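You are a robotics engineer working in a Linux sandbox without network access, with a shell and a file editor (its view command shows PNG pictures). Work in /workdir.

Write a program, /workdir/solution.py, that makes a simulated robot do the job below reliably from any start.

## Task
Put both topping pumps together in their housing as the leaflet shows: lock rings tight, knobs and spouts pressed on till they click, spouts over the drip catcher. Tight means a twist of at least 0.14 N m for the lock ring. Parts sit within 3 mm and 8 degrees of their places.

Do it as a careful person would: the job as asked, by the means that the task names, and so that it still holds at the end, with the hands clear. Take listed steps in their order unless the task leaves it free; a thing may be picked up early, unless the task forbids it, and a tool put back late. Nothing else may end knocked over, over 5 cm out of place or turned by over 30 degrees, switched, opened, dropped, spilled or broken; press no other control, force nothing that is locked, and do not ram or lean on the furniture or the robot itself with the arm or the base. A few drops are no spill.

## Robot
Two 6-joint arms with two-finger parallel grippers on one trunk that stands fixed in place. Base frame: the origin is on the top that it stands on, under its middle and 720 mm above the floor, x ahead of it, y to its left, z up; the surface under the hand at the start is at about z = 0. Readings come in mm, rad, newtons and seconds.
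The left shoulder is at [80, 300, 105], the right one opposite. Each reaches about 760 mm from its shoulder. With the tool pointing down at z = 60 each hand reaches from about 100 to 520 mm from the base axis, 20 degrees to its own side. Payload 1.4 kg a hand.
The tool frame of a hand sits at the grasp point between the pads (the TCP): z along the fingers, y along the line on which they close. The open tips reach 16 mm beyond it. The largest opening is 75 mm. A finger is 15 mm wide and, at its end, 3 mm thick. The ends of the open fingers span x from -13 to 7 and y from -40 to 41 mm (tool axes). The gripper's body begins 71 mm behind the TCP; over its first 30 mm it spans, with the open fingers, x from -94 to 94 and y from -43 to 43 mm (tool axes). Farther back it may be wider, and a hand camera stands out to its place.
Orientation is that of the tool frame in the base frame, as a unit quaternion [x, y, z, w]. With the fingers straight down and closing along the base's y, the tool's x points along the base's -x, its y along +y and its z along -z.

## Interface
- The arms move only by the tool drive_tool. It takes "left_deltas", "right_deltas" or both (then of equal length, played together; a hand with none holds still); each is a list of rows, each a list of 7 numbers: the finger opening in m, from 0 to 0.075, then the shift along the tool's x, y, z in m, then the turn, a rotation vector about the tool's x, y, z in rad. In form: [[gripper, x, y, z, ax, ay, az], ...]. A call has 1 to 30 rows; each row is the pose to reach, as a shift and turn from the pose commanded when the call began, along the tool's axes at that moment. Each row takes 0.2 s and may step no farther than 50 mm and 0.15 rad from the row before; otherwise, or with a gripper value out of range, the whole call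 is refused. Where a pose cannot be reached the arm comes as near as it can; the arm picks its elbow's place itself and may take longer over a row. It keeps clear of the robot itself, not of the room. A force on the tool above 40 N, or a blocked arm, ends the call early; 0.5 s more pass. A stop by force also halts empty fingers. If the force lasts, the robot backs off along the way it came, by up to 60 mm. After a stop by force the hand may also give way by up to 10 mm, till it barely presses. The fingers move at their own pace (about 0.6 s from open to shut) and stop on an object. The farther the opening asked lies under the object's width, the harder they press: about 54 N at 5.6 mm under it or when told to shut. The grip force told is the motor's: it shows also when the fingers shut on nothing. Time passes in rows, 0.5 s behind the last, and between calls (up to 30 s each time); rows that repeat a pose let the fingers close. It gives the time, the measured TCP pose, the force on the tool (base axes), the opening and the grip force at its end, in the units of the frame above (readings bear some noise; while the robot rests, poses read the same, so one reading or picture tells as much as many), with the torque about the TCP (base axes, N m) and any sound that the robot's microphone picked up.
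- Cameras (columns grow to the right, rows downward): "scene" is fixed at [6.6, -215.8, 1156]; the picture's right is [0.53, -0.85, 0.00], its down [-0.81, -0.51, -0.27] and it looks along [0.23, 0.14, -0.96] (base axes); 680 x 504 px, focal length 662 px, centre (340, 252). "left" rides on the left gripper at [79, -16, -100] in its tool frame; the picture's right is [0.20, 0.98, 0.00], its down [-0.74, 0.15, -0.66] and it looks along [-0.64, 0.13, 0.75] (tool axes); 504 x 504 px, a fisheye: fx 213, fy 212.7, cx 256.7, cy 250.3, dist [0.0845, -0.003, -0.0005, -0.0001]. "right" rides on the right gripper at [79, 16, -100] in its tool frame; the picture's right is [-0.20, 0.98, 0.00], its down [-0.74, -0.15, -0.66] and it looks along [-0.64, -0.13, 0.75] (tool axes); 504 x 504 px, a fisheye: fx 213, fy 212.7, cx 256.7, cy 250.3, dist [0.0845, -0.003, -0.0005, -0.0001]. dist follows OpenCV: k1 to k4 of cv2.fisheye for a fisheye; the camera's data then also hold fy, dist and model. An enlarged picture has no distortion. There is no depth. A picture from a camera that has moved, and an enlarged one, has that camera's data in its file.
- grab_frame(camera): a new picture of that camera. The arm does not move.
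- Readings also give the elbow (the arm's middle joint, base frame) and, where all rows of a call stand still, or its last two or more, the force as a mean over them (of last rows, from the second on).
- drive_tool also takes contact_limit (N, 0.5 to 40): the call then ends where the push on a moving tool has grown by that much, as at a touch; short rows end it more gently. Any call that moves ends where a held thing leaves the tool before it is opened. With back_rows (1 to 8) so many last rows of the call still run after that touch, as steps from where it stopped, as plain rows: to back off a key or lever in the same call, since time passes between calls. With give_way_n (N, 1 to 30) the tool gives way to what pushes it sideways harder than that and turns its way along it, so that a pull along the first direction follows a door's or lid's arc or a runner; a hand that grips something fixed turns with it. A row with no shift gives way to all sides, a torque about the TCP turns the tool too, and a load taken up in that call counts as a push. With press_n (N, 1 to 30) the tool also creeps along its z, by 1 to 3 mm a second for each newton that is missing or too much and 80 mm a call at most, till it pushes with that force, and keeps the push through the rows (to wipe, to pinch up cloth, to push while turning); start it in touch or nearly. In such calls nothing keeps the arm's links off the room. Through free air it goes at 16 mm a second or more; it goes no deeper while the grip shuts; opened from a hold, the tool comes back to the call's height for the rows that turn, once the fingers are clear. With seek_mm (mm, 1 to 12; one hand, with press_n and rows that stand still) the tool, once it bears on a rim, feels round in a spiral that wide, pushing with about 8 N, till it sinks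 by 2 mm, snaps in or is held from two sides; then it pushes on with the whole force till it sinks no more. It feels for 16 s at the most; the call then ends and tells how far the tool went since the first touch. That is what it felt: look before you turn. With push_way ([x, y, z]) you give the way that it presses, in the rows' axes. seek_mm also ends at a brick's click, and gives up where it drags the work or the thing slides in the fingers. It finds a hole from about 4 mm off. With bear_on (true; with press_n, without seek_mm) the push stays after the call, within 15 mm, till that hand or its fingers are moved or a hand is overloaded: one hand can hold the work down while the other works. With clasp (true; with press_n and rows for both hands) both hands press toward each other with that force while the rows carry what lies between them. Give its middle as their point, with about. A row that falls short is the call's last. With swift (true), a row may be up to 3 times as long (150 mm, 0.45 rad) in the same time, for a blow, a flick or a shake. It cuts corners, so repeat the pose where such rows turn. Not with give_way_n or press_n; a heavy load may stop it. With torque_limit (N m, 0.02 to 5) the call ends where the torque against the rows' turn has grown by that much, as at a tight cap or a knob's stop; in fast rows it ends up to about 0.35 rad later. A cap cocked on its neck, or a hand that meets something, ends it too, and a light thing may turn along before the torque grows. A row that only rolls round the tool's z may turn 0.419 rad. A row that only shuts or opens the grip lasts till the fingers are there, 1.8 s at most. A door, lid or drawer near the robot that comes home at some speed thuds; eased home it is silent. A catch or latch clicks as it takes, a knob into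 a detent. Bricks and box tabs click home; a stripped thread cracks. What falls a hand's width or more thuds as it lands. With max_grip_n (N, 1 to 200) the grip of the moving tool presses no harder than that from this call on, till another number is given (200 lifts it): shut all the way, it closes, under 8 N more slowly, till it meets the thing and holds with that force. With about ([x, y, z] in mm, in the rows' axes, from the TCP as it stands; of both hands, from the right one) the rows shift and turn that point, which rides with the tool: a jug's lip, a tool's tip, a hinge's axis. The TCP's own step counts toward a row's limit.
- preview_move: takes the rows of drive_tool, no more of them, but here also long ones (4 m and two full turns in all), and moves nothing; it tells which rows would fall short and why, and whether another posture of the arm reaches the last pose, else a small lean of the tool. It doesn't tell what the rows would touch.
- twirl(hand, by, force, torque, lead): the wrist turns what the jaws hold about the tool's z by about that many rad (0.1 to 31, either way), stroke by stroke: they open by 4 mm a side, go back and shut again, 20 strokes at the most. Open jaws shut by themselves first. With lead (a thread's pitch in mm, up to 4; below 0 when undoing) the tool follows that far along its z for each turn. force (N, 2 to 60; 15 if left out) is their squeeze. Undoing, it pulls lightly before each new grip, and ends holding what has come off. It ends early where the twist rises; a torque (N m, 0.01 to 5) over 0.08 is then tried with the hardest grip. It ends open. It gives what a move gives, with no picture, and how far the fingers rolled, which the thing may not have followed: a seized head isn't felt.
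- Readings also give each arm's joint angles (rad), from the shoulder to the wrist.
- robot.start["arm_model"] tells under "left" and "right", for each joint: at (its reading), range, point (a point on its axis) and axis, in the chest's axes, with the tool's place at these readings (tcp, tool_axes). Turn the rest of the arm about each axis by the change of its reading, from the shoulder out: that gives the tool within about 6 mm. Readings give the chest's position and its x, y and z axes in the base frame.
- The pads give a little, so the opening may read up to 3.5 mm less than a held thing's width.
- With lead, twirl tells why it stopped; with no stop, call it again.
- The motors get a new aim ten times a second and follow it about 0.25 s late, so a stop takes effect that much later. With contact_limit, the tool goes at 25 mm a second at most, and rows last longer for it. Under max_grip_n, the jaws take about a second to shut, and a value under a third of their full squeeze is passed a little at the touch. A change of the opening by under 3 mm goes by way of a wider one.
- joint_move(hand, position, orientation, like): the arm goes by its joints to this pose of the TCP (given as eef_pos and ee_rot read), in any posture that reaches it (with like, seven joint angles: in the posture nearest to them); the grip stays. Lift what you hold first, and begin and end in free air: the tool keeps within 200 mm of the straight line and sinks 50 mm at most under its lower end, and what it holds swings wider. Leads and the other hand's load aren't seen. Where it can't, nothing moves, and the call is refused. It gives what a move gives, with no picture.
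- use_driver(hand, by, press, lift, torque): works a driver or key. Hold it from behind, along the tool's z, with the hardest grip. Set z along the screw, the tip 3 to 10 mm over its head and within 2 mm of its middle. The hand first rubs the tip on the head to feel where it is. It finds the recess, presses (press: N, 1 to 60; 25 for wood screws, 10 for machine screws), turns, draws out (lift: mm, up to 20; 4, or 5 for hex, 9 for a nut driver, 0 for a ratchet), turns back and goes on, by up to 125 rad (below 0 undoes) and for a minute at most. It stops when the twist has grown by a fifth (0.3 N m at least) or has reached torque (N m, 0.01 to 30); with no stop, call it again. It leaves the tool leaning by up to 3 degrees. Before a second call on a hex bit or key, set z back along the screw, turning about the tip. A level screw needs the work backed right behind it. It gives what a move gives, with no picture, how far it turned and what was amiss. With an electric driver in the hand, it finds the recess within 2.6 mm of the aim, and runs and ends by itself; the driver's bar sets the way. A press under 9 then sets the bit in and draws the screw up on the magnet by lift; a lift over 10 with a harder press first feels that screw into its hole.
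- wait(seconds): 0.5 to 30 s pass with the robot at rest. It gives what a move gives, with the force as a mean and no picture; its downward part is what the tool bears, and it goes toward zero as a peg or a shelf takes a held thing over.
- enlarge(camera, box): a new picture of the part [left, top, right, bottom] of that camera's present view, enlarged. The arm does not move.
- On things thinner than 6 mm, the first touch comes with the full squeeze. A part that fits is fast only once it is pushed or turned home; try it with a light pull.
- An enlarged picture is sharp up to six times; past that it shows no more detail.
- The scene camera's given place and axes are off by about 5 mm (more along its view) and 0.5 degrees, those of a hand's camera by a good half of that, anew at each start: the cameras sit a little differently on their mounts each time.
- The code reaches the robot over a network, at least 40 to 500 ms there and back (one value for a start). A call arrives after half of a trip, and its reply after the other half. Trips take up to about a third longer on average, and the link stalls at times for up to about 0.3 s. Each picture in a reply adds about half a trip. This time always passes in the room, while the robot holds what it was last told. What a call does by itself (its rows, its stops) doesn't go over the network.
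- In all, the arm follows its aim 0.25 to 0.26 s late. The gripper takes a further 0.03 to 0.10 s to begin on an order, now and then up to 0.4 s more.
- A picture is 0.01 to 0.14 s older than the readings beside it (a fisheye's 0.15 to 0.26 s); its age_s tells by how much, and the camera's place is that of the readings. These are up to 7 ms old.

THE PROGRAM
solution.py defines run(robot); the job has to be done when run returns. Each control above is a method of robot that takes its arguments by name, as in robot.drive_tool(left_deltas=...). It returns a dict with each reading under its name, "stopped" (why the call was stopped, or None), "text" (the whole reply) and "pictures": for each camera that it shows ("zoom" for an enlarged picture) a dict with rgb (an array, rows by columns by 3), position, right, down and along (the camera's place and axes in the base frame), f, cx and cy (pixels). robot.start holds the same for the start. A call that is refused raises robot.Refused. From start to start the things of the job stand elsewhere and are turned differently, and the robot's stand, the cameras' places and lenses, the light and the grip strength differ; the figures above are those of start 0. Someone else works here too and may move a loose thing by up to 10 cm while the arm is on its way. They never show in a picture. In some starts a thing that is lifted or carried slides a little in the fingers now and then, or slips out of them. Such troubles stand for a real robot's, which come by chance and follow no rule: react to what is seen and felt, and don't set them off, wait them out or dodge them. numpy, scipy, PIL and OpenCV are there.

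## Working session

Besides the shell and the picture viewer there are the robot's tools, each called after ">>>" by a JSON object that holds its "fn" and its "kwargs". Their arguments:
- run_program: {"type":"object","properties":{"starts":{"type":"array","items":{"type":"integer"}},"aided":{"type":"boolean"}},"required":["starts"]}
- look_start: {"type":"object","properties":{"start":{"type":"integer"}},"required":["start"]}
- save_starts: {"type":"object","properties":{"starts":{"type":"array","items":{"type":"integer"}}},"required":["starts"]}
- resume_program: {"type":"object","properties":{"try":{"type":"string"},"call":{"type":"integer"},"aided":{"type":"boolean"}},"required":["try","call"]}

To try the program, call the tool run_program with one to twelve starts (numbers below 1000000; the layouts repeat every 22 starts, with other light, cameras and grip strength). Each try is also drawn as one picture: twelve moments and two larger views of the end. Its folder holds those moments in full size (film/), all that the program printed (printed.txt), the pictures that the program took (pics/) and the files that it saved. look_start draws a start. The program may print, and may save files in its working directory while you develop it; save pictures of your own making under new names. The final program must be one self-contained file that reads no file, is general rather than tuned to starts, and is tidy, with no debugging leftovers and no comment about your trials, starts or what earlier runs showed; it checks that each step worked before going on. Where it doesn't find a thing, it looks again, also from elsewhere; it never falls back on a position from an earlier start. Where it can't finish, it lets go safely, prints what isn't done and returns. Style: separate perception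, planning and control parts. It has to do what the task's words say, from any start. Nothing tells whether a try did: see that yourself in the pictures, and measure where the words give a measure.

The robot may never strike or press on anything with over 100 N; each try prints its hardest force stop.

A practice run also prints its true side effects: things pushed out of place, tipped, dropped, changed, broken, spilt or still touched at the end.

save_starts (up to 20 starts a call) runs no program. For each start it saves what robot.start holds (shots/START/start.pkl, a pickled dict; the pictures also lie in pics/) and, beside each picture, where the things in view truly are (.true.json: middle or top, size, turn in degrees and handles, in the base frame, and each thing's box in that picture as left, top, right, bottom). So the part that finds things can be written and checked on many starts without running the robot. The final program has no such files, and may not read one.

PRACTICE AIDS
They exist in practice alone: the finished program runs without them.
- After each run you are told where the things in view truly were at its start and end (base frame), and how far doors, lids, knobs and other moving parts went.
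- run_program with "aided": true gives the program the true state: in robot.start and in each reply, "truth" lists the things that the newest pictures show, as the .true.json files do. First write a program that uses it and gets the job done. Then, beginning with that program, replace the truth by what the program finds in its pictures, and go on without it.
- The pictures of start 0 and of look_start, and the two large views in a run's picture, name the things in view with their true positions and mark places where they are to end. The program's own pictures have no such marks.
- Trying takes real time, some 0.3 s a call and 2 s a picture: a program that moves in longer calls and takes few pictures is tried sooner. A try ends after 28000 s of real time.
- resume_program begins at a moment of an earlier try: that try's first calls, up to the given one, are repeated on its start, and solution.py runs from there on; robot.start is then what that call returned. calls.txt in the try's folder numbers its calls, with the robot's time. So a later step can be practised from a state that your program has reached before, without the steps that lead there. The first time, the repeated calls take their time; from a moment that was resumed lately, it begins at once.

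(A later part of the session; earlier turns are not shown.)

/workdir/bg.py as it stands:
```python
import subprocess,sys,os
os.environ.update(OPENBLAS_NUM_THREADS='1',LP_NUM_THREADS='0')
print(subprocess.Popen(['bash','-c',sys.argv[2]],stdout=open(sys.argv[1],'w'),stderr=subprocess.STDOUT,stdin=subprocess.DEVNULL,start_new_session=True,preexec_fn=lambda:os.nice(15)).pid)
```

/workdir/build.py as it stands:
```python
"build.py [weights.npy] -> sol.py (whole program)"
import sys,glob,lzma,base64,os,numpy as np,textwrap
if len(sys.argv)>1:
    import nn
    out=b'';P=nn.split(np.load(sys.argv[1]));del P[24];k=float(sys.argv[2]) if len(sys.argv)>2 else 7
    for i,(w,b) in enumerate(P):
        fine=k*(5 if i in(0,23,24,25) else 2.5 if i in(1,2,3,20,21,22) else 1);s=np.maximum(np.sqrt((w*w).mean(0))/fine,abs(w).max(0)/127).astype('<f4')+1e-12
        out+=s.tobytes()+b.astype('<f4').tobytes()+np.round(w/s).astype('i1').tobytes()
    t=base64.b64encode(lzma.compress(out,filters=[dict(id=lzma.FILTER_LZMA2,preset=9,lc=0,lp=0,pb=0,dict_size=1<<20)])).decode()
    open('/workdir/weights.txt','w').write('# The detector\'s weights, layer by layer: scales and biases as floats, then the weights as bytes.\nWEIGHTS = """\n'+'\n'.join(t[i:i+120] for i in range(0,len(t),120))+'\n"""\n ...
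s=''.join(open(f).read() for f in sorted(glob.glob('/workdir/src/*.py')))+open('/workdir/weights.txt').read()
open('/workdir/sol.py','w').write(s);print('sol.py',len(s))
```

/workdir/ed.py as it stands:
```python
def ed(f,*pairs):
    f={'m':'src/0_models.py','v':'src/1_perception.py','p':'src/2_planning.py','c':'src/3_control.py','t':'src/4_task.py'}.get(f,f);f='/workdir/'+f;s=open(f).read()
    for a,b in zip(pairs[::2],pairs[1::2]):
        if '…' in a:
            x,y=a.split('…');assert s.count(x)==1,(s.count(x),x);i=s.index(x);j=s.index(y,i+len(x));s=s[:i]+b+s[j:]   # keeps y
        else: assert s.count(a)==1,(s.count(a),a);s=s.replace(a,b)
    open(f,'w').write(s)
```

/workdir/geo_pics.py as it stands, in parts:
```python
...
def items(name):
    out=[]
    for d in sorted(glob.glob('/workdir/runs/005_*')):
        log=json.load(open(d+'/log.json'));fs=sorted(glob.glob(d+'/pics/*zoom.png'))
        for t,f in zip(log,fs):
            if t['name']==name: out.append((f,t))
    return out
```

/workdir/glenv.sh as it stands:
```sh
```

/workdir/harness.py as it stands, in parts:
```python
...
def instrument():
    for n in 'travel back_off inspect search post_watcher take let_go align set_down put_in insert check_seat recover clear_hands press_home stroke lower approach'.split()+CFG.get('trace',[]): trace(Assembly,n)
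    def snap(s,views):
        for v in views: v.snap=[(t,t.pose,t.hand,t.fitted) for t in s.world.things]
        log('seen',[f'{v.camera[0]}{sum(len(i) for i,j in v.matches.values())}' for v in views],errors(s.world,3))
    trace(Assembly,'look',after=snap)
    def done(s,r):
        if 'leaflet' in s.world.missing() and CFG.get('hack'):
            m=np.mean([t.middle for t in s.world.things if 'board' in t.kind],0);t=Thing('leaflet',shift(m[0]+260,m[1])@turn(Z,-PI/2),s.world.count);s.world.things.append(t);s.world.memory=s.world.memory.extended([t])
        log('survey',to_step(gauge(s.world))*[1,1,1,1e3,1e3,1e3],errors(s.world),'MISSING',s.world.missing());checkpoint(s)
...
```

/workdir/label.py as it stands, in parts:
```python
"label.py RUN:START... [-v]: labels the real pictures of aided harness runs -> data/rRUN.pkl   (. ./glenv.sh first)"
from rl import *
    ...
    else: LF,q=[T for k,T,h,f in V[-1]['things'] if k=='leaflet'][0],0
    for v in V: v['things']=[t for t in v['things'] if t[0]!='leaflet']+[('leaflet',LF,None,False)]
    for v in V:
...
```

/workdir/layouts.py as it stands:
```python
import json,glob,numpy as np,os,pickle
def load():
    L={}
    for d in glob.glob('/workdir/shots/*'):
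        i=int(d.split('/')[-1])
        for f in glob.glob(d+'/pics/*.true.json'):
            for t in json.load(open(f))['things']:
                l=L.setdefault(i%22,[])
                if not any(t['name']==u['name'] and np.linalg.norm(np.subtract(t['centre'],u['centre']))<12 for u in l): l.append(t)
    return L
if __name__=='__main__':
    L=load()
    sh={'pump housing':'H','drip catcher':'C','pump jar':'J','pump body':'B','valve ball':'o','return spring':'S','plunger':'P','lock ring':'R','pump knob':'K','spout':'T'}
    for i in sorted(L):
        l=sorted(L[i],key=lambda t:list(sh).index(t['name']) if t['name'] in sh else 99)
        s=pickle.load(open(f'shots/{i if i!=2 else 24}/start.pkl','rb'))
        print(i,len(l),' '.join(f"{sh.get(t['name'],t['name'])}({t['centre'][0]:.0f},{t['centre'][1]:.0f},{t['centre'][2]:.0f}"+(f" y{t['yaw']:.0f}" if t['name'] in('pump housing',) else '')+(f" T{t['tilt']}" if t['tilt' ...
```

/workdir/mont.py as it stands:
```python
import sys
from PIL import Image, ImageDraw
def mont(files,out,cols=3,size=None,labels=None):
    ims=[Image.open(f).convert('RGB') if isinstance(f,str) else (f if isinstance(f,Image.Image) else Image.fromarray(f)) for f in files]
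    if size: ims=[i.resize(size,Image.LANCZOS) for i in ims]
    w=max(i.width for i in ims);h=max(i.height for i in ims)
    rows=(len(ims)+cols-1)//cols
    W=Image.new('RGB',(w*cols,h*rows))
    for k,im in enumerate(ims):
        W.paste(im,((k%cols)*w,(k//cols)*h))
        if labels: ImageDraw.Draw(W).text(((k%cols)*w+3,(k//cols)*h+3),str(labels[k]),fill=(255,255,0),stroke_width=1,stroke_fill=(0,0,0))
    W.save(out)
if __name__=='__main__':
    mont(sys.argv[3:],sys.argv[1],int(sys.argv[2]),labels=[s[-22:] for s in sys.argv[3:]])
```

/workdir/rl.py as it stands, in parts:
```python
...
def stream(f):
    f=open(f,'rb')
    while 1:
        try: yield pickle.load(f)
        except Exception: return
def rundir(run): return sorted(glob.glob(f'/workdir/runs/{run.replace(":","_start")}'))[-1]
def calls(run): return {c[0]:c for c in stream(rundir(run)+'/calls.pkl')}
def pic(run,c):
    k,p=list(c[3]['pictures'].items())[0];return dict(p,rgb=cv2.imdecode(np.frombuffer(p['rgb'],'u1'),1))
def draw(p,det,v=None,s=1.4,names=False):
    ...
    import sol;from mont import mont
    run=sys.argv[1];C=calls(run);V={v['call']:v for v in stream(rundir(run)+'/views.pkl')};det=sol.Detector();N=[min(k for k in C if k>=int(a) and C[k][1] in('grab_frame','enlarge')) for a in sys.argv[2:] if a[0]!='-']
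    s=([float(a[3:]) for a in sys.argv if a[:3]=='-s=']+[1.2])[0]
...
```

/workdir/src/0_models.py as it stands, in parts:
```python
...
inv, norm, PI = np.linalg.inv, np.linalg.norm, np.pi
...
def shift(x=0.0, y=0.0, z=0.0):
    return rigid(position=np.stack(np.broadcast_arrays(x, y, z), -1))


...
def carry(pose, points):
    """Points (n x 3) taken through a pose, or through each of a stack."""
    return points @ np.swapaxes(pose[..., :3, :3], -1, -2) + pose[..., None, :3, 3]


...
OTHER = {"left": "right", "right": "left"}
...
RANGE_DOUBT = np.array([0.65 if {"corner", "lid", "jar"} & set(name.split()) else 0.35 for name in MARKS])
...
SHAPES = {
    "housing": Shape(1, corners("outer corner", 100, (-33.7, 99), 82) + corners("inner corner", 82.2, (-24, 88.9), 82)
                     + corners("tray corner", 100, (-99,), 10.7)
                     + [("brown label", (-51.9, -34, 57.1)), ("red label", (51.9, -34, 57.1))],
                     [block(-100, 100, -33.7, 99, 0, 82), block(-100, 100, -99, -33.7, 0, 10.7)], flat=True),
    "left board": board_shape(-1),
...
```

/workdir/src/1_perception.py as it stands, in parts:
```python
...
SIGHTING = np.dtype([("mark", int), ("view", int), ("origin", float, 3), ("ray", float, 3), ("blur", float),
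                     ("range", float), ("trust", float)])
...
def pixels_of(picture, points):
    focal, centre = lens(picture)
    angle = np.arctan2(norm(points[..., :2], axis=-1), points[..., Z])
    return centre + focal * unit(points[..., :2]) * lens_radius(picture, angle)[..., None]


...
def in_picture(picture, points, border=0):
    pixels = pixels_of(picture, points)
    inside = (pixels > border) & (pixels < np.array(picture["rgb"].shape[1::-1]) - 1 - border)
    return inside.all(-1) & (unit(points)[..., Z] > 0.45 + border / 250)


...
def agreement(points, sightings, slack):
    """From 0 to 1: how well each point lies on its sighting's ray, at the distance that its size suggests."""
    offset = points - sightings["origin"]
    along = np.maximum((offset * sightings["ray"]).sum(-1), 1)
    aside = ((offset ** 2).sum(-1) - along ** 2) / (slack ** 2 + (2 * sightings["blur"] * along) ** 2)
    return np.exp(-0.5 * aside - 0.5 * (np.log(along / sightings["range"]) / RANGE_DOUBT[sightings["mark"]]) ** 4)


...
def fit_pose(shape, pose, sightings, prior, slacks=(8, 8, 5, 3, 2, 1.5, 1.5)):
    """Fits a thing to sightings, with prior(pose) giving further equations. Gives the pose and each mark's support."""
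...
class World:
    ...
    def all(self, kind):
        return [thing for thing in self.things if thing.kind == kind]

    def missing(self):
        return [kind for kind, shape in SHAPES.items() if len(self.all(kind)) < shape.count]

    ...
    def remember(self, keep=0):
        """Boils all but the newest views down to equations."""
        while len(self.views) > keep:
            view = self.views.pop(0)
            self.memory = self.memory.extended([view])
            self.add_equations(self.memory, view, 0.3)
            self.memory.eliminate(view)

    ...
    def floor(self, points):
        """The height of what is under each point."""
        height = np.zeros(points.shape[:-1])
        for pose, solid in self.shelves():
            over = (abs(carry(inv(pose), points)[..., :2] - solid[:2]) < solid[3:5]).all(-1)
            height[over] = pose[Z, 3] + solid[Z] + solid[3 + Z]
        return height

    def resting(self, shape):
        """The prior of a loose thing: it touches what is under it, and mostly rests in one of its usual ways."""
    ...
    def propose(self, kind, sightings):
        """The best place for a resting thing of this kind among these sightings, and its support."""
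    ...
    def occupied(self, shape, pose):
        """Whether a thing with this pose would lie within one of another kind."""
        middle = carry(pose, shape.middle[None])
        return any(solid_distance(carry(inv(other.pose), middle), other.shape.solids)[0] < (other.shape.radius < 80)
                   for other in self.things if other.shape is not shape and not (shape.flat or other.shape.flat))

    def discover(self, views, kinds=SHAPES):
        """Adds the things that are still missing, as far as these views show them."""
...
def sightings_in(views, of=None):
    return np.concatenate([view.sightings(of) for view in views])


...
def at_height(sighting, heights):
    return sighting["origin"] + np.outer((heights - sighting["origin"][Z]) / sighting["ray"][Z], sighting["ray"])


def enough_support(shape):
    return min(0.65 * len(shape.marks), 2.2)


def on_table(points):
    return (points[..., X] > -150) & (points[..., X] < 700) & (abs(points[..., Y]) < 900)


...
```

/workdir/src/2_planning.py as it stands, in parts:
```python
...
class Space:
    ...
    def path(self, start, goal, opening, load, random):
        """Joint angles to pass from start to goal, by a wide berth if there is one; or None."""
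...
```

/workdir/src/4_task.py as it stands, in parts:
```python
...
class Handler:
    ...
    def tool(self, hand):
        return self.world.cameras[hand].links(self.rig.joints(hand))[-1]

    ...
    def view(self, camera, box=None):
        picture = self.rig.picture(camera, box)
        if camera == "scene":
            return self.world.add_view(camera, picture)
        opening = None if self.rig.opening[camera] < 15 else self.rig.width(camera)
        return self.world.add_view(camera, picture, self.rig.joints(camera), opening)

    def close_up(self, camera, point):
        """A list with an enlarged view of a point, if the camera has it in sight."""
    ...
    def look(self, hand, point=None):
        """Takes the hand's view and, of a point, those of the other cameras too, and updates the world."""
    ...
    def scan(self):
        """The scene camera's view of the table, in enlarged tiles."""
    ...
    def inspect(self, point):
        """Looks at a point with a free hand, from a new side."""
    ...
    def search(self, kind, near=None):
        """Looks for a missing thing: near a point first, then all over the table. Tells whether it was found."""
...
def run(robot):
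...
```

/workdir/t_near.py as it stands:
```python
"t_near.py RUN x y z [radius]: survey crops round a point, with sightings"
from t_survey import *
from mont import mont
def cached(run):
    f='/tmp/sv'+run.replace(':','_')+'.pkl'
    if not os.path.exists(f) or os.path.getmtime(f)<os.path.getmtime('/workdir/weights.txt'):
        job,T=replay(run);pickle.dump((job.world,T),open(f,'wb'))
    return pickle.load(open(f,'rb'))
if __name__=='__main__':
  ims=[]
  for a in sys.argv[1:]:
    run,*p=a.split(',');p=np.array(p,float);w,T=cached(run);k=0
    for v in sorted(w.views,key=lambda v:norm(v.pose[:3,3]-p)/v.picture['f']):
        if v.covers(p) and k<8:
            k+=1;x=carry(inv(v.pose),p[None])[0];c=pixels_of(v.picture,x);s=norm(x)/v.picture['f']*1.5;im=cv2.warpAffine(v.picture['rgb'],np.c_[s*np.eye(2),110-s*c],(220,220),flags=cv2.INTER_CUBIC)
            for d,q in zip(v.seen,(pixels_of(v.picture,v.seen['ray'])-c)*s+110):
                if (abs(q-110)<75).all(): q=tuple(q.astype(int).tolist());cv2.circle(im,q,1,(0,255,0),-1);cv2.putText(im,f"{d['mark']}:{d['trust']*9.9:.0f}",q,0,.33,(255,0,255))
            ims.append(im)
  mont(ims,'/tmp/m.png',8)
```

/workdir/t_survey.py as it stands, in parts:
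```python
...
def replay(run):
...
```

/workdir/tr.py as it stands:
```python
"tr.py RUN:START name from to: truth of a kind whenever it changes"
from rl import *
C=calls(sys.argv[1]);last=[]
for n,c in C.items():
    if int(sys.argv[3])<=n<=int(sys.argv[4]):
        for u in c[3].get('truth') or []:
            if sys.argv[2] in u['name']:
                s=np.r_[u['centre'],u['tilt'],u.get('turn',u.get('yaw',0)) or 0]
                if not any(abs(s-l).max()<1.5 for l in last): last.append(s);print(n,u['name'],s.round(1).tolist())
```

View /tmp/m.png

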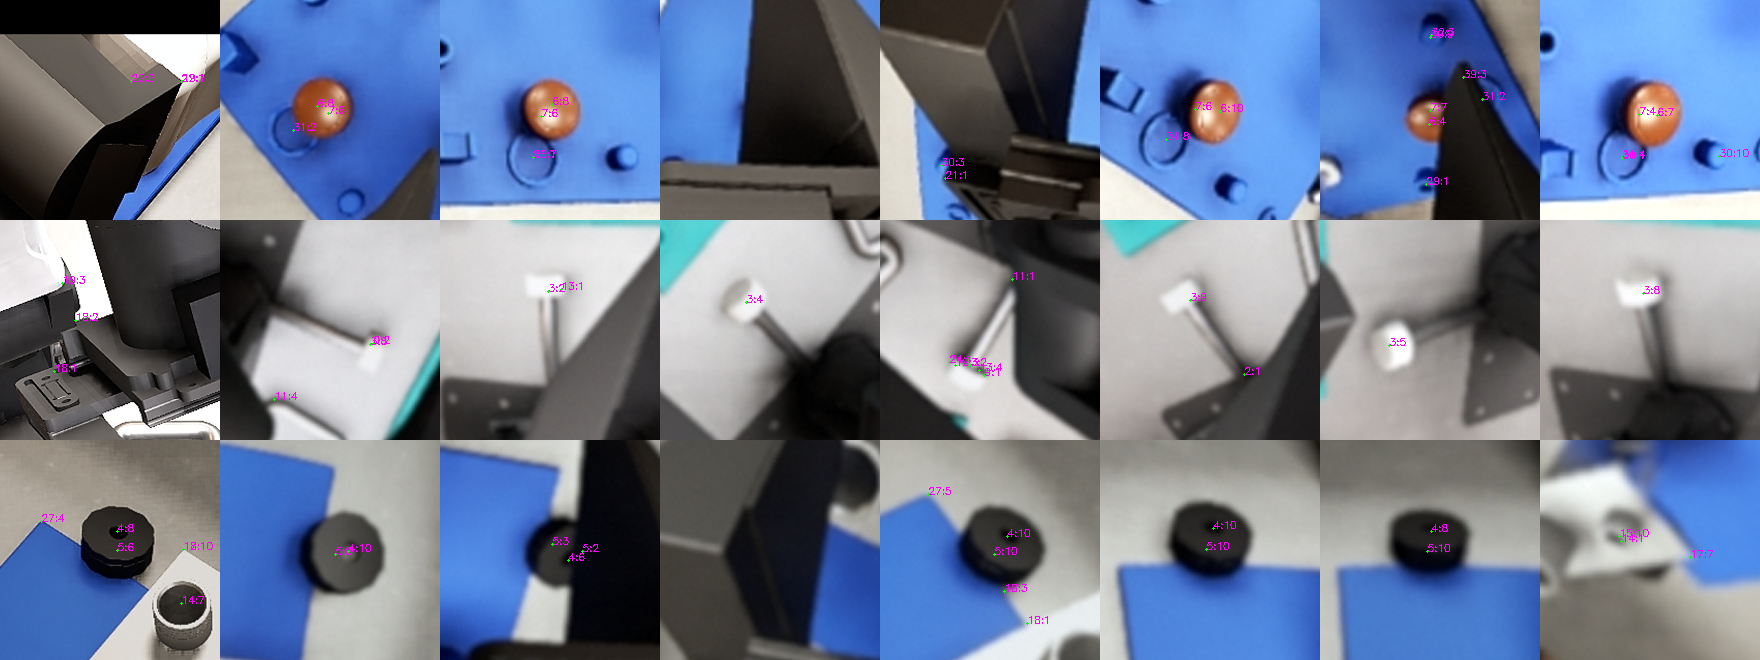

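```bash
cd /workdir && cat > e.py <<'E'
from ed import ed
ed('v','''            tilt = 1e-4 if len(shape.marks) == 1 else np.hypot(0.008, norm(values[1:]) / 1.8)
''','''            astride = np.ptp(self.floor(hull[hull[:, Z] < hull[:, Z].min() + 14])) > 0
            tilt = 1e-4 if len(shape.marks) == 1 else np.hypot(0.12 if astride else 0.008, norm(values[1:]) / 1.8)
''','    def propose(self, kind, sightings):…    def occupied',
'''    def propose(self, kind, sightings):
        """The best place for a loose thing of this kind among these sightings, and its support."""
        shape = SHAPES[kind]
        sightings = sightings[np.isin(sightings["mark"], shape.mark_ids)]
        best, to_beat = (None, 0.0), 0.0
        for pose in rough_poses(kind, sightings[sightings["trust"] > 0.2])[:4]:
            pose, support = fit_pose(shape, pose, sightings, self.resting(shape))
            varied = (support > 0.25).sum() >= min(len(support), 5 if len(support) > 8 else 3)
            merit = np.sqrt(1 + 3 * support).sum()
            if varied and support.sum() > enough_support(shape) and merit > to_beat and not self.occupied(shape, pose):
                best, to_beat = (pose, support.sum()), 1.02 * merit
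        return best

    def hints(self, kind):
        """Up to three places where stray marks of a kind of thing gather."""
        seen = sightings_in(self.views)
        seen = seen[np.isin(seen["mark"], SHAPES[kind].mark_ids) & (seen["ray"][:, Z] < -0.2)]
        spots, found = np.array([at_height(sighting, 25.0)[0] for sighting in seen]).reshape(-1, 3), []
        votes = agreement(spots[:, None], seen, 30) @ seen["trust"] * on_table(spots)
        while len(found) < 3 and votes.max(initial=0) > 0.6:
            found.append(spots[votes.argmax()])
            votes *= norm(spots - found[-1], axis=1) > 110
        return found

''','LID_LEVEL = 113.0\n','',
'''    return np.concatenate([view.sightings(of) for view in views])''','''    return np.concatenate([view.sightings(of) for view in views] + [np.zeros(0, SIGHTING)])''',
'''@cache
def trial_turns''','''def rough_poses(kind, sightings):
    """Poses of a thing for which many of these sightings vote, the best first."""
    shape, (turns, odds) = SHAPES[kind], trial_turns(kind)
    marks = carry(turns, shape.marks)
    heights = marks[..., Z] - carry(turns, shape.hull)[..., Z].min(1, keepdims=True)
    seeds, trials = sightings[sightings["ray"][:, Z] < -0.1], []
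    rank = 3 * seeds["trust"] - seeds["ray"][:, Z]
    for _ in range(min(len(seeds), 9)):
        seed = seeds[rank.argmax()]
        rank[rank.argmax()] = -np.inf
        rank -= 0.5 * (seeds["mark"] == seed["mark"])
        ray = at_height(seed, np.arange(0, 270, 3.0))
        others = sightings[(sightings["mark"] == seed["mark"]) & (sightings["view"] != seed["view"])]
        crossing = ray[(agreement(ray[:, None], others, 3) @ others["trust"]).argmax(), Z]
        near = sightings[norm(np.cross(ray[::20, None] - sightings["origin"], sightings["ray"]), axis=2).min(0)
                         < 2 * shape.radius + 30]
        i, j = np.nonzero(shape.mark_ids[:, None] == near["mark"])
        groups = np.flatnonzero(np.diff(i, prepend=-1) | np.diff(near["view"][j], prepend=-1))
        for k in np.flatnonzero(shape.mark_ids == seed["mark"]):
            for height in (heights[:, k] + 3, np.maximum(heights[:, k], crossing)):
                origins = at_height(seed, height) - marks[:, k]
                agree = agreement(marks[:, i] + origins[:, None], near[j], 4 + shape.radius / 12)
                votes = np.maximum.reduceat(agree * near["trust"][j], groups, axis=1).sum(1) * odds * on_table(origins)
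                trials.append((votes.max(), shift(*origins[votes.argmax()]) @ turns[votes.argmax()]))
    poses = []
    for votes, pose in sorted(trials, key=lambda trial: -trial[0]):
        points = carry(pose, shape.marks)
        new = all(norm(points[:, None] - carry(other, shape.marks), axis=2).min(1).max() > 6 for other in poses)
        if new and votes > 0.4 * enough_support(shape):
            poses.append(pose)
    return poses


@cache
def trial_turns''')
ed('t','''    def look(self, hand, point=None):
        """Takes the hand's view and, of a point, those of the other cameras too, and updates the world."""
        self.world.remember(keep=5)
        views = [] if point is None else self.close_up("scene", point) + self.close_up(OTHER[hand], point)
        views.append(self.view(hand))
''','''    def look(self, hand, point=None, closely=False):
        """Takes the hand's view and, of a point, enlarged views with the other cameras, and updates the world."""
        self.world.remember(keep=5)
        cameras = [] if point is None else ["scene", OTHER[hand]] + [hand] * closely
        views = [view for camera in cameras for view in self.close_up(camera, point)] + [self.view(hand)]
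''','''                    return self.look(hand, point)
''','''                    return self.look(hand, point, closely=True)
''','    def search(self, kind, near=None):…    def post_watcher',
'''    def search(self, kind, hints):
        """Looks for a missing thing: where there are hints first, then all over the table. Tells whether it was found."""
        grid = np.mgrid[80:541:230, -690:571:210, 10:11].reshape(3, -1).T
        points, known = [*hints, *hints, None, *self.random.permutation(grid), None], len(self.world.all(kind))
        while points and len(self.world.all(kind)) == known:
            point = points.pop(0)
            if self.scan() if point is None else self.inspect(point):
                self.world.discover([view for view in self.world.views if view.number >= self.world.last_loss])
                fresh = [spot for spot in self.world.hints(kind) if all(norm(spot - hint) > 70 for hint in hints)]
                hints, points = hints + fresh[:1], fresh[:1] * 2 + points
        return len(self.world.all(kind)) > known

''','self.search(part.kind, part.middle)','self.search(part.kind, [part.middle])',
'''        for kind in self.world.missing():
            if kind in self.world.missing():
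                self.search(kind)
''','''        for kind, hints in [(kind, self.world.hints(kind)) for kind in self.world.missing()]:
            if kind in self.world.missing():
                self.search(kind, hints)
''','if not self.search(kind):','if not self.search(kind, self.world.hints(kind)):',
'self.search(part.kind, self.tool(hand)[:3, 3] * [1, 1, 0.1])','self.search(part.kind, [self.tool(hand)[:3, 3] * [1, 1, 0.1]])')
ed('v','''        self.things, self.views, self.count = [], [], 0
''','''        self.things, self.views = [], []
        self.count = self.last_loss = 0   # the number of views so far, and when a thing was last lost
''','''        self.things.remove(thing)
''','''        self.things.remove(thing)
        self.last_loss = self.count
''')
E
python3 e.py && python3 build.py && python3 t_survey.py 017:61 016:55 016:58 016:64 && python3 -c "
import cProfile,pstats,t_survey
cProfile.run('t_survey.replay(\"017:44\")','/tmp/p');pstats.Stats('/tmp/p').sort_stats('cumtime').print_stats(22)" | cut -c1-130 | tail -24
```

```text
sol.py 505796
017:61 34s rms 2.62 spring [-2.2  3.6  0.2] 0/0; brown knob [ 1.4  4.4 -0.7] 3/0; FALSE? red knob [ 214. -558.   13.]; spout [-0.8  4.5 -1. ] 89/90; catcher [ 0.1 -4.2 -0.9] 1/0 ['spout'] []
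016:55 39s rms 1.86 FALSE? spout [ 131. -394.    8.] ['plunger'] [('plunger', [126.0, -290.0, 9.0], 96)]
016:58 28s rms 1.79 FALSE? red knob [ 354. -270.   21.]; FALSE? spout [ 146. -108.    8.]; catcher [-1.9 -3.5 -0.3] 0/0 [] []
016:64 31s rms 1.70 FALSE? brown knob [ 322. -173.   20.]; FALSE? spout [ 154. -272.    9.] ['red knob'] [('pump jar', [507.0, 454.0, 50.0], 0), ('pump knob', [253.0, 289.0, 21.0], 0)]
        1    0.000    0.000   39.807   39.807 {built-in method builtins.exec}
        1    0.001    0.001   39.807   39.807 <string>:1(<module>)
        1    0.001    0.001   39.806   39.806 /workdir/t_survey.py:14(replay)
        1    0.001    0.001   39.760   39.760 /workdir/sol.py:1706(survey)
       12    0.003    0.000   31.779    2.648 /workdir/sol.py:837(discover)
       69    0.016    0.000   30.794    0.446 /workdir/sol.py:807(propose)
       69    1.601    0.023   25.184    0.365 /workdir/sol.py:933(rough_poses)
    28929   17.459    0.001   23.943    0.001 /workdir/sol.py:463(agreement)
   229648    7.074    0.000    7.074    0.000 {method 'reduce' of 'numpy.ufunc' objects}
    85721    0.056    0.000    6.621    0.000 {method 'sum' of 'numpy.ndarray' objects}
      238    0.427    0.002    5.559    0.023 /workdir/sol.py:495(fit_pose)
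       14    0.028    0.002    4.376    0.313 /workdir/sol.py:764(adjust)
       27    0.000    0.000    3.267    0.121 /workdir/sol.py:1665(view)
       27    0.003    0.000    3.086    0.114 /workdir/sol.py:648(add_view)
       27    0.002    0.000    2.953    0.109 /workdir/sol.py:432(__init__)
    26283    0.444    0.000    2.816    0.000 /workdir/sol.py:485(best_pairs)
    34673    0.191    0.000    2.519    0.000 /workdir/sol.py:471(lever)
       27    0.042    0.002    2.282    0.085 /workdir/sol.py:361(find)
       27    0.043    0.002    2.163    0.080 /workdir/sol.py:327(features)
     2366    0.098    0.000    2.055    0.001 /workdir/sol.py:758(match)
```

```bash
cd /workdir && cat > e.py <<'E'
from ed import ed
ed('v','    offset = points - sightings["origin"]\n    along…def lever','''    offset = points - sightings["origin"]
    along = np.maximum(np.einsum("...i,...i", offset, sightings["ray"]), 1)
    aside = (np.einsum("...i,...i", offset, offset) - along ** 2) / (slack ** 2 + (2 * sightings["blur"] * along) ** 2)
    amiss = (np.log(along / sightings["range"]) / RANGE_DOUBT[sightings["mark"]]) ** 2
    return np.exp(-0.5 * np.minimum(aside + amiss ** 2, 60))


''')
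E
python3 e.py && python3 build.py && python3 layouts.py | sed -n 18p; python3 t_near.py 016:64,322,-173,21 017:61,214,-558,13;  python3 - <<'E'
from rl import *
for n,c in calls('017:61').items():
    if n>121: break
    for u in c[3].get('truth') or []:
        if u['name']=='spout' and n%9==0: print(n,u['centre'],u['tilt'],end=';')
E
```

```text
sol.py 505859
17 16 H(389,-39,41 y87) C(359,-503,10) J(471,353,56 T6) J(412,-323,58) B(427,173,65) B(413,-222,65) o(314,288,16) S(-12,242,35) S(61,-171,35) P(343,383,42) P(89,-83,42) R(236,0,9) R(296,-202,17) K(373,318,21) K(222,-556,13) T(217,357,13 T90) | [399. 297. 118.] [ 398. -297.  112.]
0 [217.0, 357.0, 13.0] 90;9 [217.0, 357.0, 13.0] 90;18 [217.0, 357.0, 13.0] 90;27 [217.0, 357.0, 13.0] 90;36 [217.0, 357.0, 13.0] 90;45 [217.0, 357.0, 13.0] 90;54 [217.0, 357.0, 13.0] 90;63 [217.0, 357.0, 13.0] 90;72 [217.0, 357.0, 13.0] 90;81 [217.0, 357.0, 13.0] 90;90 [217.0, 357.0, 13.0] 90;99 [217.0, 357.0, 13.0] 90;108 [217.0, 357.0, 13.0] 90;117 [217.0, 357.0, 13.0] 90;
```

View /tmp/m.png

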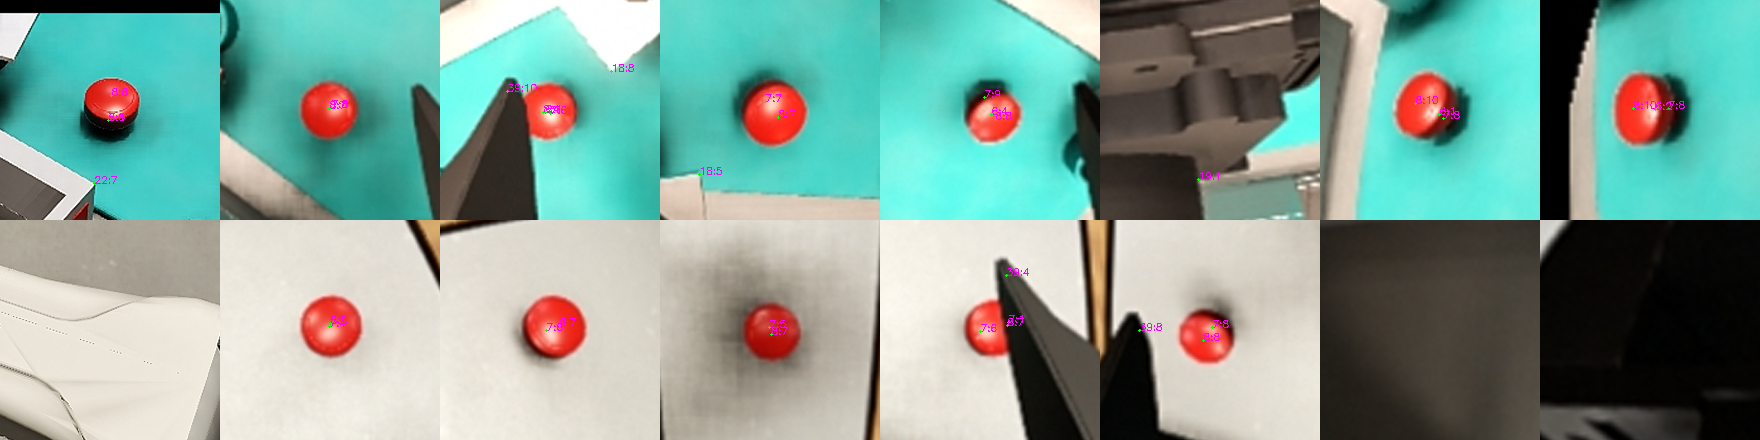

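```bash
cd /workdir && cat > e.py <<'E'
from ed import ed
ed('v','''            merit = np.sqrt(1 + 3 * support).sum()
''','''            merit = np.sqrt(1 + 3 * support).sum()
            if kind in LOOKALIKE and fit_pose(SHAPES[LOOKALIKE[kind]], pose, sightings, self.resting(shape))[1][0] > support[0]:
                continue
''','FAR_SLACKS = ','LOOKALIKE = {"brown knob": "red knob", "red knob": "brown knob"}\nFAR_SLACKS = ')
E
python3 e.py && python3 build.py && python3 - <<'E'
from rl import *
import sol
from sol import *
for d in sorted(glob.glob('runs/01[1-7]_*')):
    run=d[5:].replace('_start',':')
    if not os.path.exists(f'data/r{d[5:]}.pkl'): continue
    C={}
    for c in stream(d+'/calls.pkl'):
        C[c[0]]=c
        if len(C)>40: break
    col={}
    for v in stream(d+'/views.pkl'):
        if v['call'] not in C or not C[v['call']][3]['pictures']: continue
        p=pic(run,C[v['call']])
        for k,T,h,f in v['things']:
            if 'knob' in k:
                x=carry(inv(v['pose'])@T,np.array([[0,0,22.]]))[0]
                if in_picture(p,x,5):
                    u=pixels_of(p,x).astype(int);c=np.median(p['rgb'][u[1]-3:u[1]+4,u[0]-3:u[0]+4].reshape(-1,3),0)
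                    if c[0]>1.3*c[2]+20: col.setdefault(k,[]).append((c[1]-c[2])/(c[0]-c[2]))
    print(run,{k:round(float(np.median(c)),2) for k,c in col.items()},end='; ')
print([u for u in C[0][3]['truth'] if 'knob' in u['name']][:1])
E
python3 rl.py 017:61 58 96 101 -n -s=1.3
```

```text
sol.py 506078
011:0 {'brown knob': 0.09}; 011:1 {'brown knob': 0.08}; 011:3 {'brown knob': 0.31, 'red knob': 0.03}; 011:4 {'brown knob': 0.33, 'red knob': 0.02}; 012:10 {'brown knob': 0.31, 'red knob': 0.01}; 012:3 {'brown knob': 0.3, 'red knob': 0.02}; 012:6 {'brown knob': 0.09}; 012:9 {'brown knob': 0.35, 'red knob': 0.13}; 013:10 {'brown knob': 0.32, 'red knob': 0.01}; 013:3 {'brown knob': 0.31, 'red knob': 0.02}; 013:6 {'brown knob': 0.09}; 013:9 {'brown knob': 0.35, 'red knob': 0.12}; Traceback (most recent call last):
  File "<stdin>", line 18, in <module>
  File "/workdir/sol.py", line 411, in in_picture
    inside = (pixels > border) & (pixels < np.array(picture["rgb"].shape[1::-1]) - 1 - border)
                                                    ^^^^^^^^^^^^^^^^^^^^
AttributeError: 'NoneType' object has no attribute 'shape'
```

View /tmp/m.png

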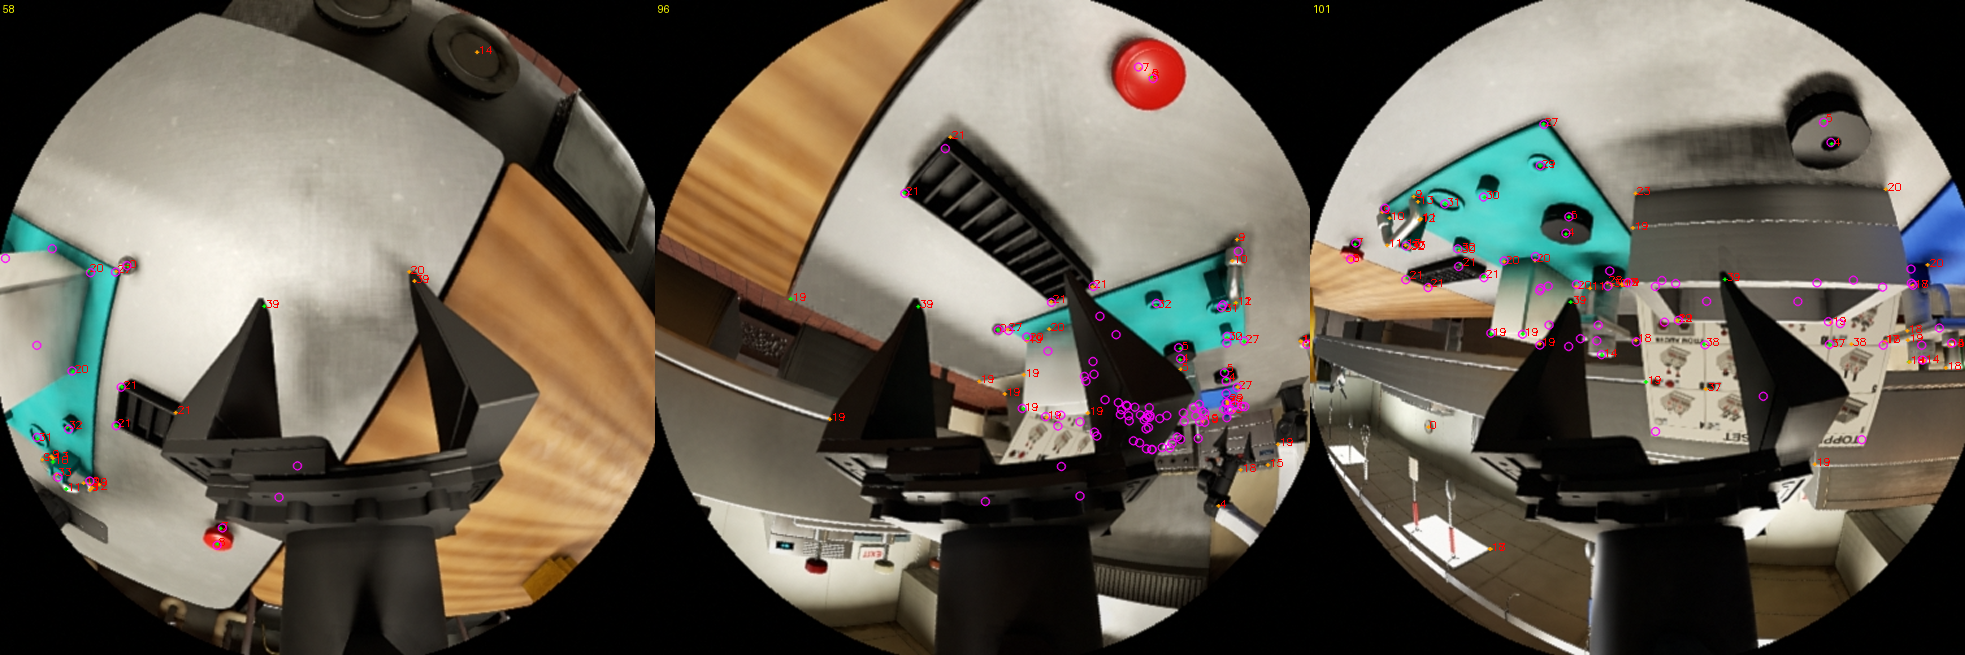

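```bash
cd /workdir && tail -1 train3.log && cat > e.py <<'E'
from ed import ed
ed('label.py','''    for v in V: v['things']=[t for t in v['things'] if t[0]!='leaflet']''','''    col={}
    for v in V[:60]:
        p=pic(run,C[v['call']])
        for k,T,h,f in v['things']:
            x=carry(inv(v['pose'])@T,np.array([[0,0,22.]]))[0]
            if 'knob' in k and sol.in_picture(p,x,5):
                u=sol.pixels_of(p,x).astype(int);c=np.median(p['rgb'][u[1]-3:u[1]+4,u[0]-3:u[0]+4].reshape(-1,3),0)
                if c[0]>1.3*c[2]+20: col.setdefault(k,[]).append((c[1]-c[2])/(c[0]-c[2]))
    print({k[:3]:round(float(np.median(c)),2) for k,c in col.items()},end=' ');ren={k:'brown knob' if np.median(c)>.21 else 'red knob' for k,c in col.items()}
    for v in V: v['things']=[(ren.get(t[0],t[0]),*t[1:]) for t in v['things']]
    for v in V: v['things']=[t for t in v['things'] if t[0]!='leaflet']''')
E
python3 e.py; (. ./glenv.sh; python3 bg.py label.log 'python3 label.py 011:0 011:1 012:6 013:6 016:64 016:53 016:55 016:58'); python3 - <<'E'
from t_near import *
w,T=cached('017:61');print(w.hints('spout'));b=w.all('right board')[0];print(carry(b.pose,b.shape.marks[-1:]))
E
```

```text
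14710s it 41133 heat 2.088 err 1.069 scale 0.143 aux 1.876 gn 152.5 w 277
7726
[array([ 202.2, -382. ,   25. ]), array([315. , 394.1,  25. ]), array([ -3.4, 245.9,  25. ])]
[[ 220.1 -356.7   43. ]]
```

```bash
cd /workdir && cat label.log && python3 t_near.py 017:61,215,-370,30
```

```text
leaflet [611. -23.   7.] 0.15 {'bro': 0.09} 011:0 27 views 73 crops 1236 labels
leaflet [ 615. -128.   -9.] 0.14 {'bro': 0.08} 011:1 26 views 63 crops 1122 labels
leaflet [ 601. -205.    8.] 0.12 {'bro': 0.09} 012:6 42 views 93 crops 1658 labels
leaflet [ 602. -205.    7.] 0.14 {'bro': 0.04} 013:6 114 views 322 crops 5256 labels
leaflet [603.  26.  -9.] 0.17 {'bro': 0.08} 016:64 181 views 517 crops 9252 labels
leaflet [ 604. -265.  -11.] 0.13 {'bro': 0.37, 'red': 0.14} 016:53 244 views 706 crops 10582 labels
leaflet [ 590. -143.    0.] 0.15 {'red': 0.06, 'bro': 0.33} 016:55 271 views 653 crops 10045 labels
leaflet [623.  67.  -4.] 0.13 {'bro': 0.35, 'red': 0.06} 016:58 309 views 847 crops 14900 labels
```

View /tmp/m.png

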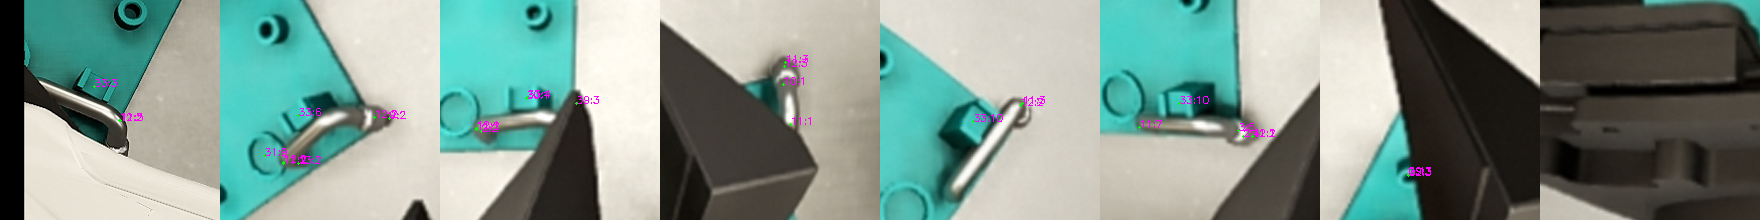

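```bash
cd /workdir
sed -i "s/stroke lower approach'.split()/stroke lower approach slip_in rub_in'.split()/" harness.py && python3 build.py ema.npy && python3 -c "import harness" && cat cfg.json
```

```text
sol.py 505920
{"patience":7}
```

>>> {"fn": "run_program", "kwargs": {"starts": [66,83,77,49], "aided": true}}

```text
start 66: the program ran to its end; ended at 360 s after 232 calls; force stops 0; side effects: none; picture: runs/018_start66/film.png
truly, at the start (base frame, mm): pump housing middle [303.0, -25.0, 41.0], turned -90.0 degrees; drip catcher middle [252.0, -493.0, 10.0], turned 175.0 degrees; pump jar middle [433.0, 378.0, 55.0], turned -41.0 degrees; pump body middle [371.0, 237.0, 65.0], turned 81.0 degrees; valve ball middle [266.0, 233.0, 16.0], turned 166.0 degrees; return spring middle [464.0, 7.0, 35.0], turned 168.0 degrees; plunger middle [280.0, 187.0, 50.0], turned -2.0 degrees; pump jar middle [418.0, -366.0, 58.0], turned 95.0 degrees; pump body middle [387.0, -208.0, 65.0], turned 36.0 degrees; valve ball middle [512.0, -180.0, 8.0], turned 3.0 degrees; return spring middle [92.0, 26.0, 35.0], turned 139.0 degrees; plunger middle [282.0, -207.0, 50.0], turned 14.0 degrees; lock ring middle [70.0, 130.0, 9.0], turned -173.0 degrees; pump knob middle [453.0, 70.0, 13.0], turned -1.0 degrees; spout middle [184.0, 233.0, 9.0], turned 167.0 degrees; lock ring middle [181.0, -359.0, 14.0], turned 76.0 degrees
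truly, at the end (base frame, mm): pump housing middle [303.0, -25.0, 41.0], turned -90.0 degrees; drip catcher middle [252.0, -493.0, 10.0], turned 175.0 degrees; pump jar middle [335.0, 27.0, 62.0], turned -90.0 degrees; pump body middle [364.0, 141.0, 33.0], turned 153.0 degrees; valve ball middle [266.0, 233.0, 16.0], turned 166.0 degrees; return spring middle [464.0, 7.0, 35.0], turned 168.0 degrees; plunger middle [281.0, 187.0, 50.0], turned -2.0 degrees; pump jar middle [337.0, -77.0, 62.0], turned 90.0 degrees; pump body middle [131.0, -148.0, 26.0], turned 56.0 degrees; valve ball middle [512.0, -180.0, 8.0], turned 3.0 degrees; return spring middle [92.0, 26.0, 35.0], turned 139.0 degrees; plunger middle [282.0, -208.0, 50.0], turned 14.0 degrees; lock ring middle [70.0, 130.0, 9.0], turned -173.0 degrees; pump knob middle [453.0, 70.0, 13.0], turned -1.0 degrees; spout middle [184.0, 233.0, 9.0], turned 166.0 degrees; lock ring middle [181.0, -359.0, 14.0], turned 75.0 degrees
jar: stopped in row 6 (right hand): the held thing left the tool; the commanded pose is now the measured one
body: stopped in row 7 (left hand): the held thing left the tool; the commanded pose is now the measured one
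body: the body wasn't seen where it had been
body: the fingers didn't get round the body
body: the body wasn't seen where it had been
body: no grasp was found
body: no grasp was found
body: no grasp was found
sol.Setback: too many setbacks with the body
done 2 fitted 2 missing []

start 83: the program ran to its end; ended at 374 s after 233 calls; force stops 0; side effects: none; picture: runs/018_start83/film.png
truly, at the start (base frame, mm): pump housing middle [389.0, -39.0, 41.0], turned 87.0 degrees; drip catcher middle [359.0, -503.0, 10.0], turned 91.0 degrees; pump jar middle [471.0, 353.0, 56.0], turned -24.0 degrees; pump body middle [427.0, 173.0, 65.0], turned -91.0 degrees; valve ball middle [314.0, 288.0, 16.0], turned -179.0 degrees; return spring middle [-12.0, 242.0, 35.0], turned -148.0 degrees; plunger middle [343.0, 383.0, 42.0], turned 75.0 degrees; pump jar middle [412.0, -323.0, 58.0], turned -92.0 degrees; pump body middle [413.0, -222.0, 65.0], turned -90.0 degrees; return spring middle [61.0, -171.0, 35.0], turned -167.0 degrees; plunger middle [89.0, -83.0, 42.0], turned 169.0 degrees; lock ring middle [236.0, 0.0, 9.0], turned 44.0 degrees; pump knob middle [373.0, 318.0, 21.0], turned 160.0 degrees; spout middle [217.0, 357.0, 13.0], turned -151.0 degrees; lock ring middle [296.0, -202.0, 17.0], turned 90.0 degrees; pump knob middle [222.0, -556.0, 13.0], turned -154.0 degrees
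truly, at the end (base frame, mm): pump housing middle [389.0, -39.0, 41.0], turned 87.0 degrees; drip catcher middle [359.0, -503.0, 10.0], turned 91.0 degrees; pump jar middle [357.0, 15.0, 62.0], turned -92.0 degrees; pump body middle [114.0, 150.0, 26.0], turned 138.0 degrees; valve ball middle [314.0, 288.0, 16.0], turned -179.0 degrees; return spring middle [-12.0, 242.0, 35.0], turned -148.0 degrees; plunger middle [343.0, 383.0, 42.0], turned 75.0 degrees; pump jar middle [354.0, -89.0, 62.0], turned -92.0 degrees; pump body middle [354.0, -89.0, 83.0], turned 88.0 degrees; return spring middle [61.0, -171.0, 35.0], turned -167.0 degrees; plunger middle [89.0, -83.0, 42.0], turned 169.0 degrees; lock ring middle [236.0, 0.0, 9.0], turned 44.0 degrees; pump knob middle [373.0, 318.0, 21.0], turned 160.0 degrees; spout middle [217.0, 357.0, 13.0], turned -151.0 degrees; lock ring middle [296.0, -202.0, 17.0], turned 90.0 degrees; pump knob middle [222.0, -556.0, 13.0], turned -154.0 degrees
jar: the jar slid in the fingers
body: the body wasn't seen where it had been
body: no grasp was found
body: no grasp was found
body: no grasp was found
body: no grasp was found
body: no grasp was found
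body: no grasp was found
body: no grasp was found
sol.Setback: too many setbacks with the body
done 2 fitted 3 missing []

start 77: the program ran to its end; ended at 968 s after 585 calls; force stops 0; side effects: none; picture: runs/018_start77/film.png
truly, at the start (base frame, mm): pump housing middle [303.0, -125.0, 41.0], turned -90.0 degrees; drip catcher middle [317.0, -628.0, 10.0], turned -130.0 degrees; pump jar middle [372.0, 223.0, 58.0], turned 21.0 degrees; pump body middle [517.0, 261.0, 57.0], turned -157.0 degrees; valve ball middle [65.0, -99.0, 8.0], turned -112.0 degrees; return spring middle [453.0, -122.0, 35.0], turned 106.0 degrees; plunger middle [287.0, 68.0, 50.0], turned -100.0 degrees; pump jar middle [387.0, -460.0, 58.0], turned -29.0 degrees; pump body middle [542.0, -435.0, 57.0], turned -159.0 degrees; valve ball middle [144.0, -25.0, 8.0], turned 63.0 degrees; return spring middle [384.0, -286.0, 43.0], turned -76.0 degrees; plunger middle [126.0, -290.0, 9.0], turned -84.0 degrees; lock ring middle [450.0, -43.0, 9.0], turned 21.0 degrees; pump knob middle [103.0, 83.0, 13.0], turned 84.0 degrees; spout middle [381.0, 73.0, 16.0], turned 173.0 degrees; lock ring middle [448.0, -195.0, 9.0], turned 179.0 degrees
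truly, at the end (base frame, mm): pump housing middle [303.0, -125.0, 41.0], turned -90.0 degrees; drip catcher middle [317.0, -628.0, 10.0], turned -130.0 degrees; pump jar middle [337.0, -74.0, 62.0], turned 90.0 degrees; pump body middle [337.0, -74.0, 83.0], turned -90.0 degrees; plunger middle [353.0, -178.0, 146.0], turned -100.0 degrees; pump jar middle [337.0, -178.0, 62.0], turned -90.0 degrees; pump body middle [337.0, -178.0, 83.0], turned -90.0 degrees; plunger middle [126.0, -290.0, 9.0], turned -84.0 degrees; lock ring middle [450.0, -43.0, 9.0], turned 21.0 degrees; pump knob middle [103.0, 83.0, 13.0], turned 84.0 degrees; spout middle [381.0, 73.0, 16.0], turned 173.0 degrees; lock ring middle [448.0, -195.0, 9.0], turned 179.0 degrees; pump knob middle [139.0, -90.0, 13.0], turned -74.0 degrees; spout middle [137.0, -392.0, 8.0], turned 72.0 degrees
plunger: the plunger wasn't found
plunger: the fingers missed the plunger
plunger: no grasp was found
plunger: no grasp was found
plunger: no grasp was found
plunger: no grasp was found
plunger: no grasp was found
sol.Setback: too many setbacks with the plunger
done 8 fitted 9 missing []

start 49: the program ran to its end; ended at 1355 s after 736 calls; force stops 0; side effects: none; picture: runs/018_start49/film.png
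truly, at the start (base frame, mm): pump housing middle [305.0, -206.0, 41.0], turned 89.0 degrees; drip catcher middle [391.0, -673.0, 10.0], turned 177.0 degrees; pump jar middle [420.0, 149.0, 56.0], turned 32.0 degrees; pump body middle [458.0, -193.0, 57.0], turned -1.0 degrees; return spring middle [182.0, 171.0, 35.0], turned -113.0 degrees; plunger middle [127.0, 54.0, 42.0], turned 35.0 degrees; pump jar middle [413.0, -522.0, 58.0], turned -90.0 degrees; pump body middle [413.0, -422.0, 65.0], turned -90.0 degrees; valve ball middle [143.0, -297.0, 8.0], turned -34.0 degrees; return spring middle [393.0, -332.0, 35.0], turned -179.0 degrees; plunger middle [287.0, -524.0, 50.0], turned -85.0 degrees; lock ring middle [279.0, 1.0, 17.0], turned 142.0 degrees; pump knob middle [374.0, -4.0, 21.0], turned 73.0 degrees; spout middle [278.0, 176.0, 8.0], turned 134.0 degrees; lock ring middle [324.0, -350.0, 15.0], turned 7.0 degrees; pump knob middle [143.0, -484.0, 13.0], turned 88.0 degrees
truly, at the end (base frame, mm): pump housing middle [305.0, -206.0, 41.0], turned 89.0 degrees; drip catcher middle [391.0, -673.0, 10.0], turned 177.0 degrees; pump jar middle [273.0, -153.0, 62.0], turned -92.0 degrees; pump body middle [271.0, -258.0, 83.0], turned 88.0 degrees; plunger middle [256.0, -153.0, 146.0], turned 1.0 degrees; pump jar middle [271.0, -257.0, 62.0], turned -92.0 degrees; pump body middle [272.0, -153.0, 83.0], turned 88.0 degrees; plunger middle [255.0, -257.0, 146.0], turned -42.0 degrees; lock ring middle [255.0, -257.0, 137.0], turned -179.0 degrees; pump knob middle [255.0, -257.0, 191.0], turned 102.0 degrees; spout middle [340.0, -261.0, 145.0], turned 86.0 degrees; lock ring middle [256.0, -152.0, 137.0], turned -96.0 degrees; pump knob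 middle [256.0, -153.0, 191.0], turned -127.0 degrees; spout middle [341.0, -156.0, 145.0], turned 87.0 degrees; teal drying board middle [338.0, -470.0, 23.0], turned -90.0 degrees
spout: it didn't click
spout: it didn't click
spout: the spout wasn't seen where it had been
spout: the spout wasn't seen where it had been
spout: the spout wasn't seen well
spout: the spout wasn't seen well
spout: the spout wasn't seen well
spout: the spout wasn't seen well
spout: the spout wasn't seen well
spout: the spout wasn't seen well
spout: the spout wasn't seen well
sol.Setback: too many setbacks with the spout
done 15 fitted 16 missing []
```

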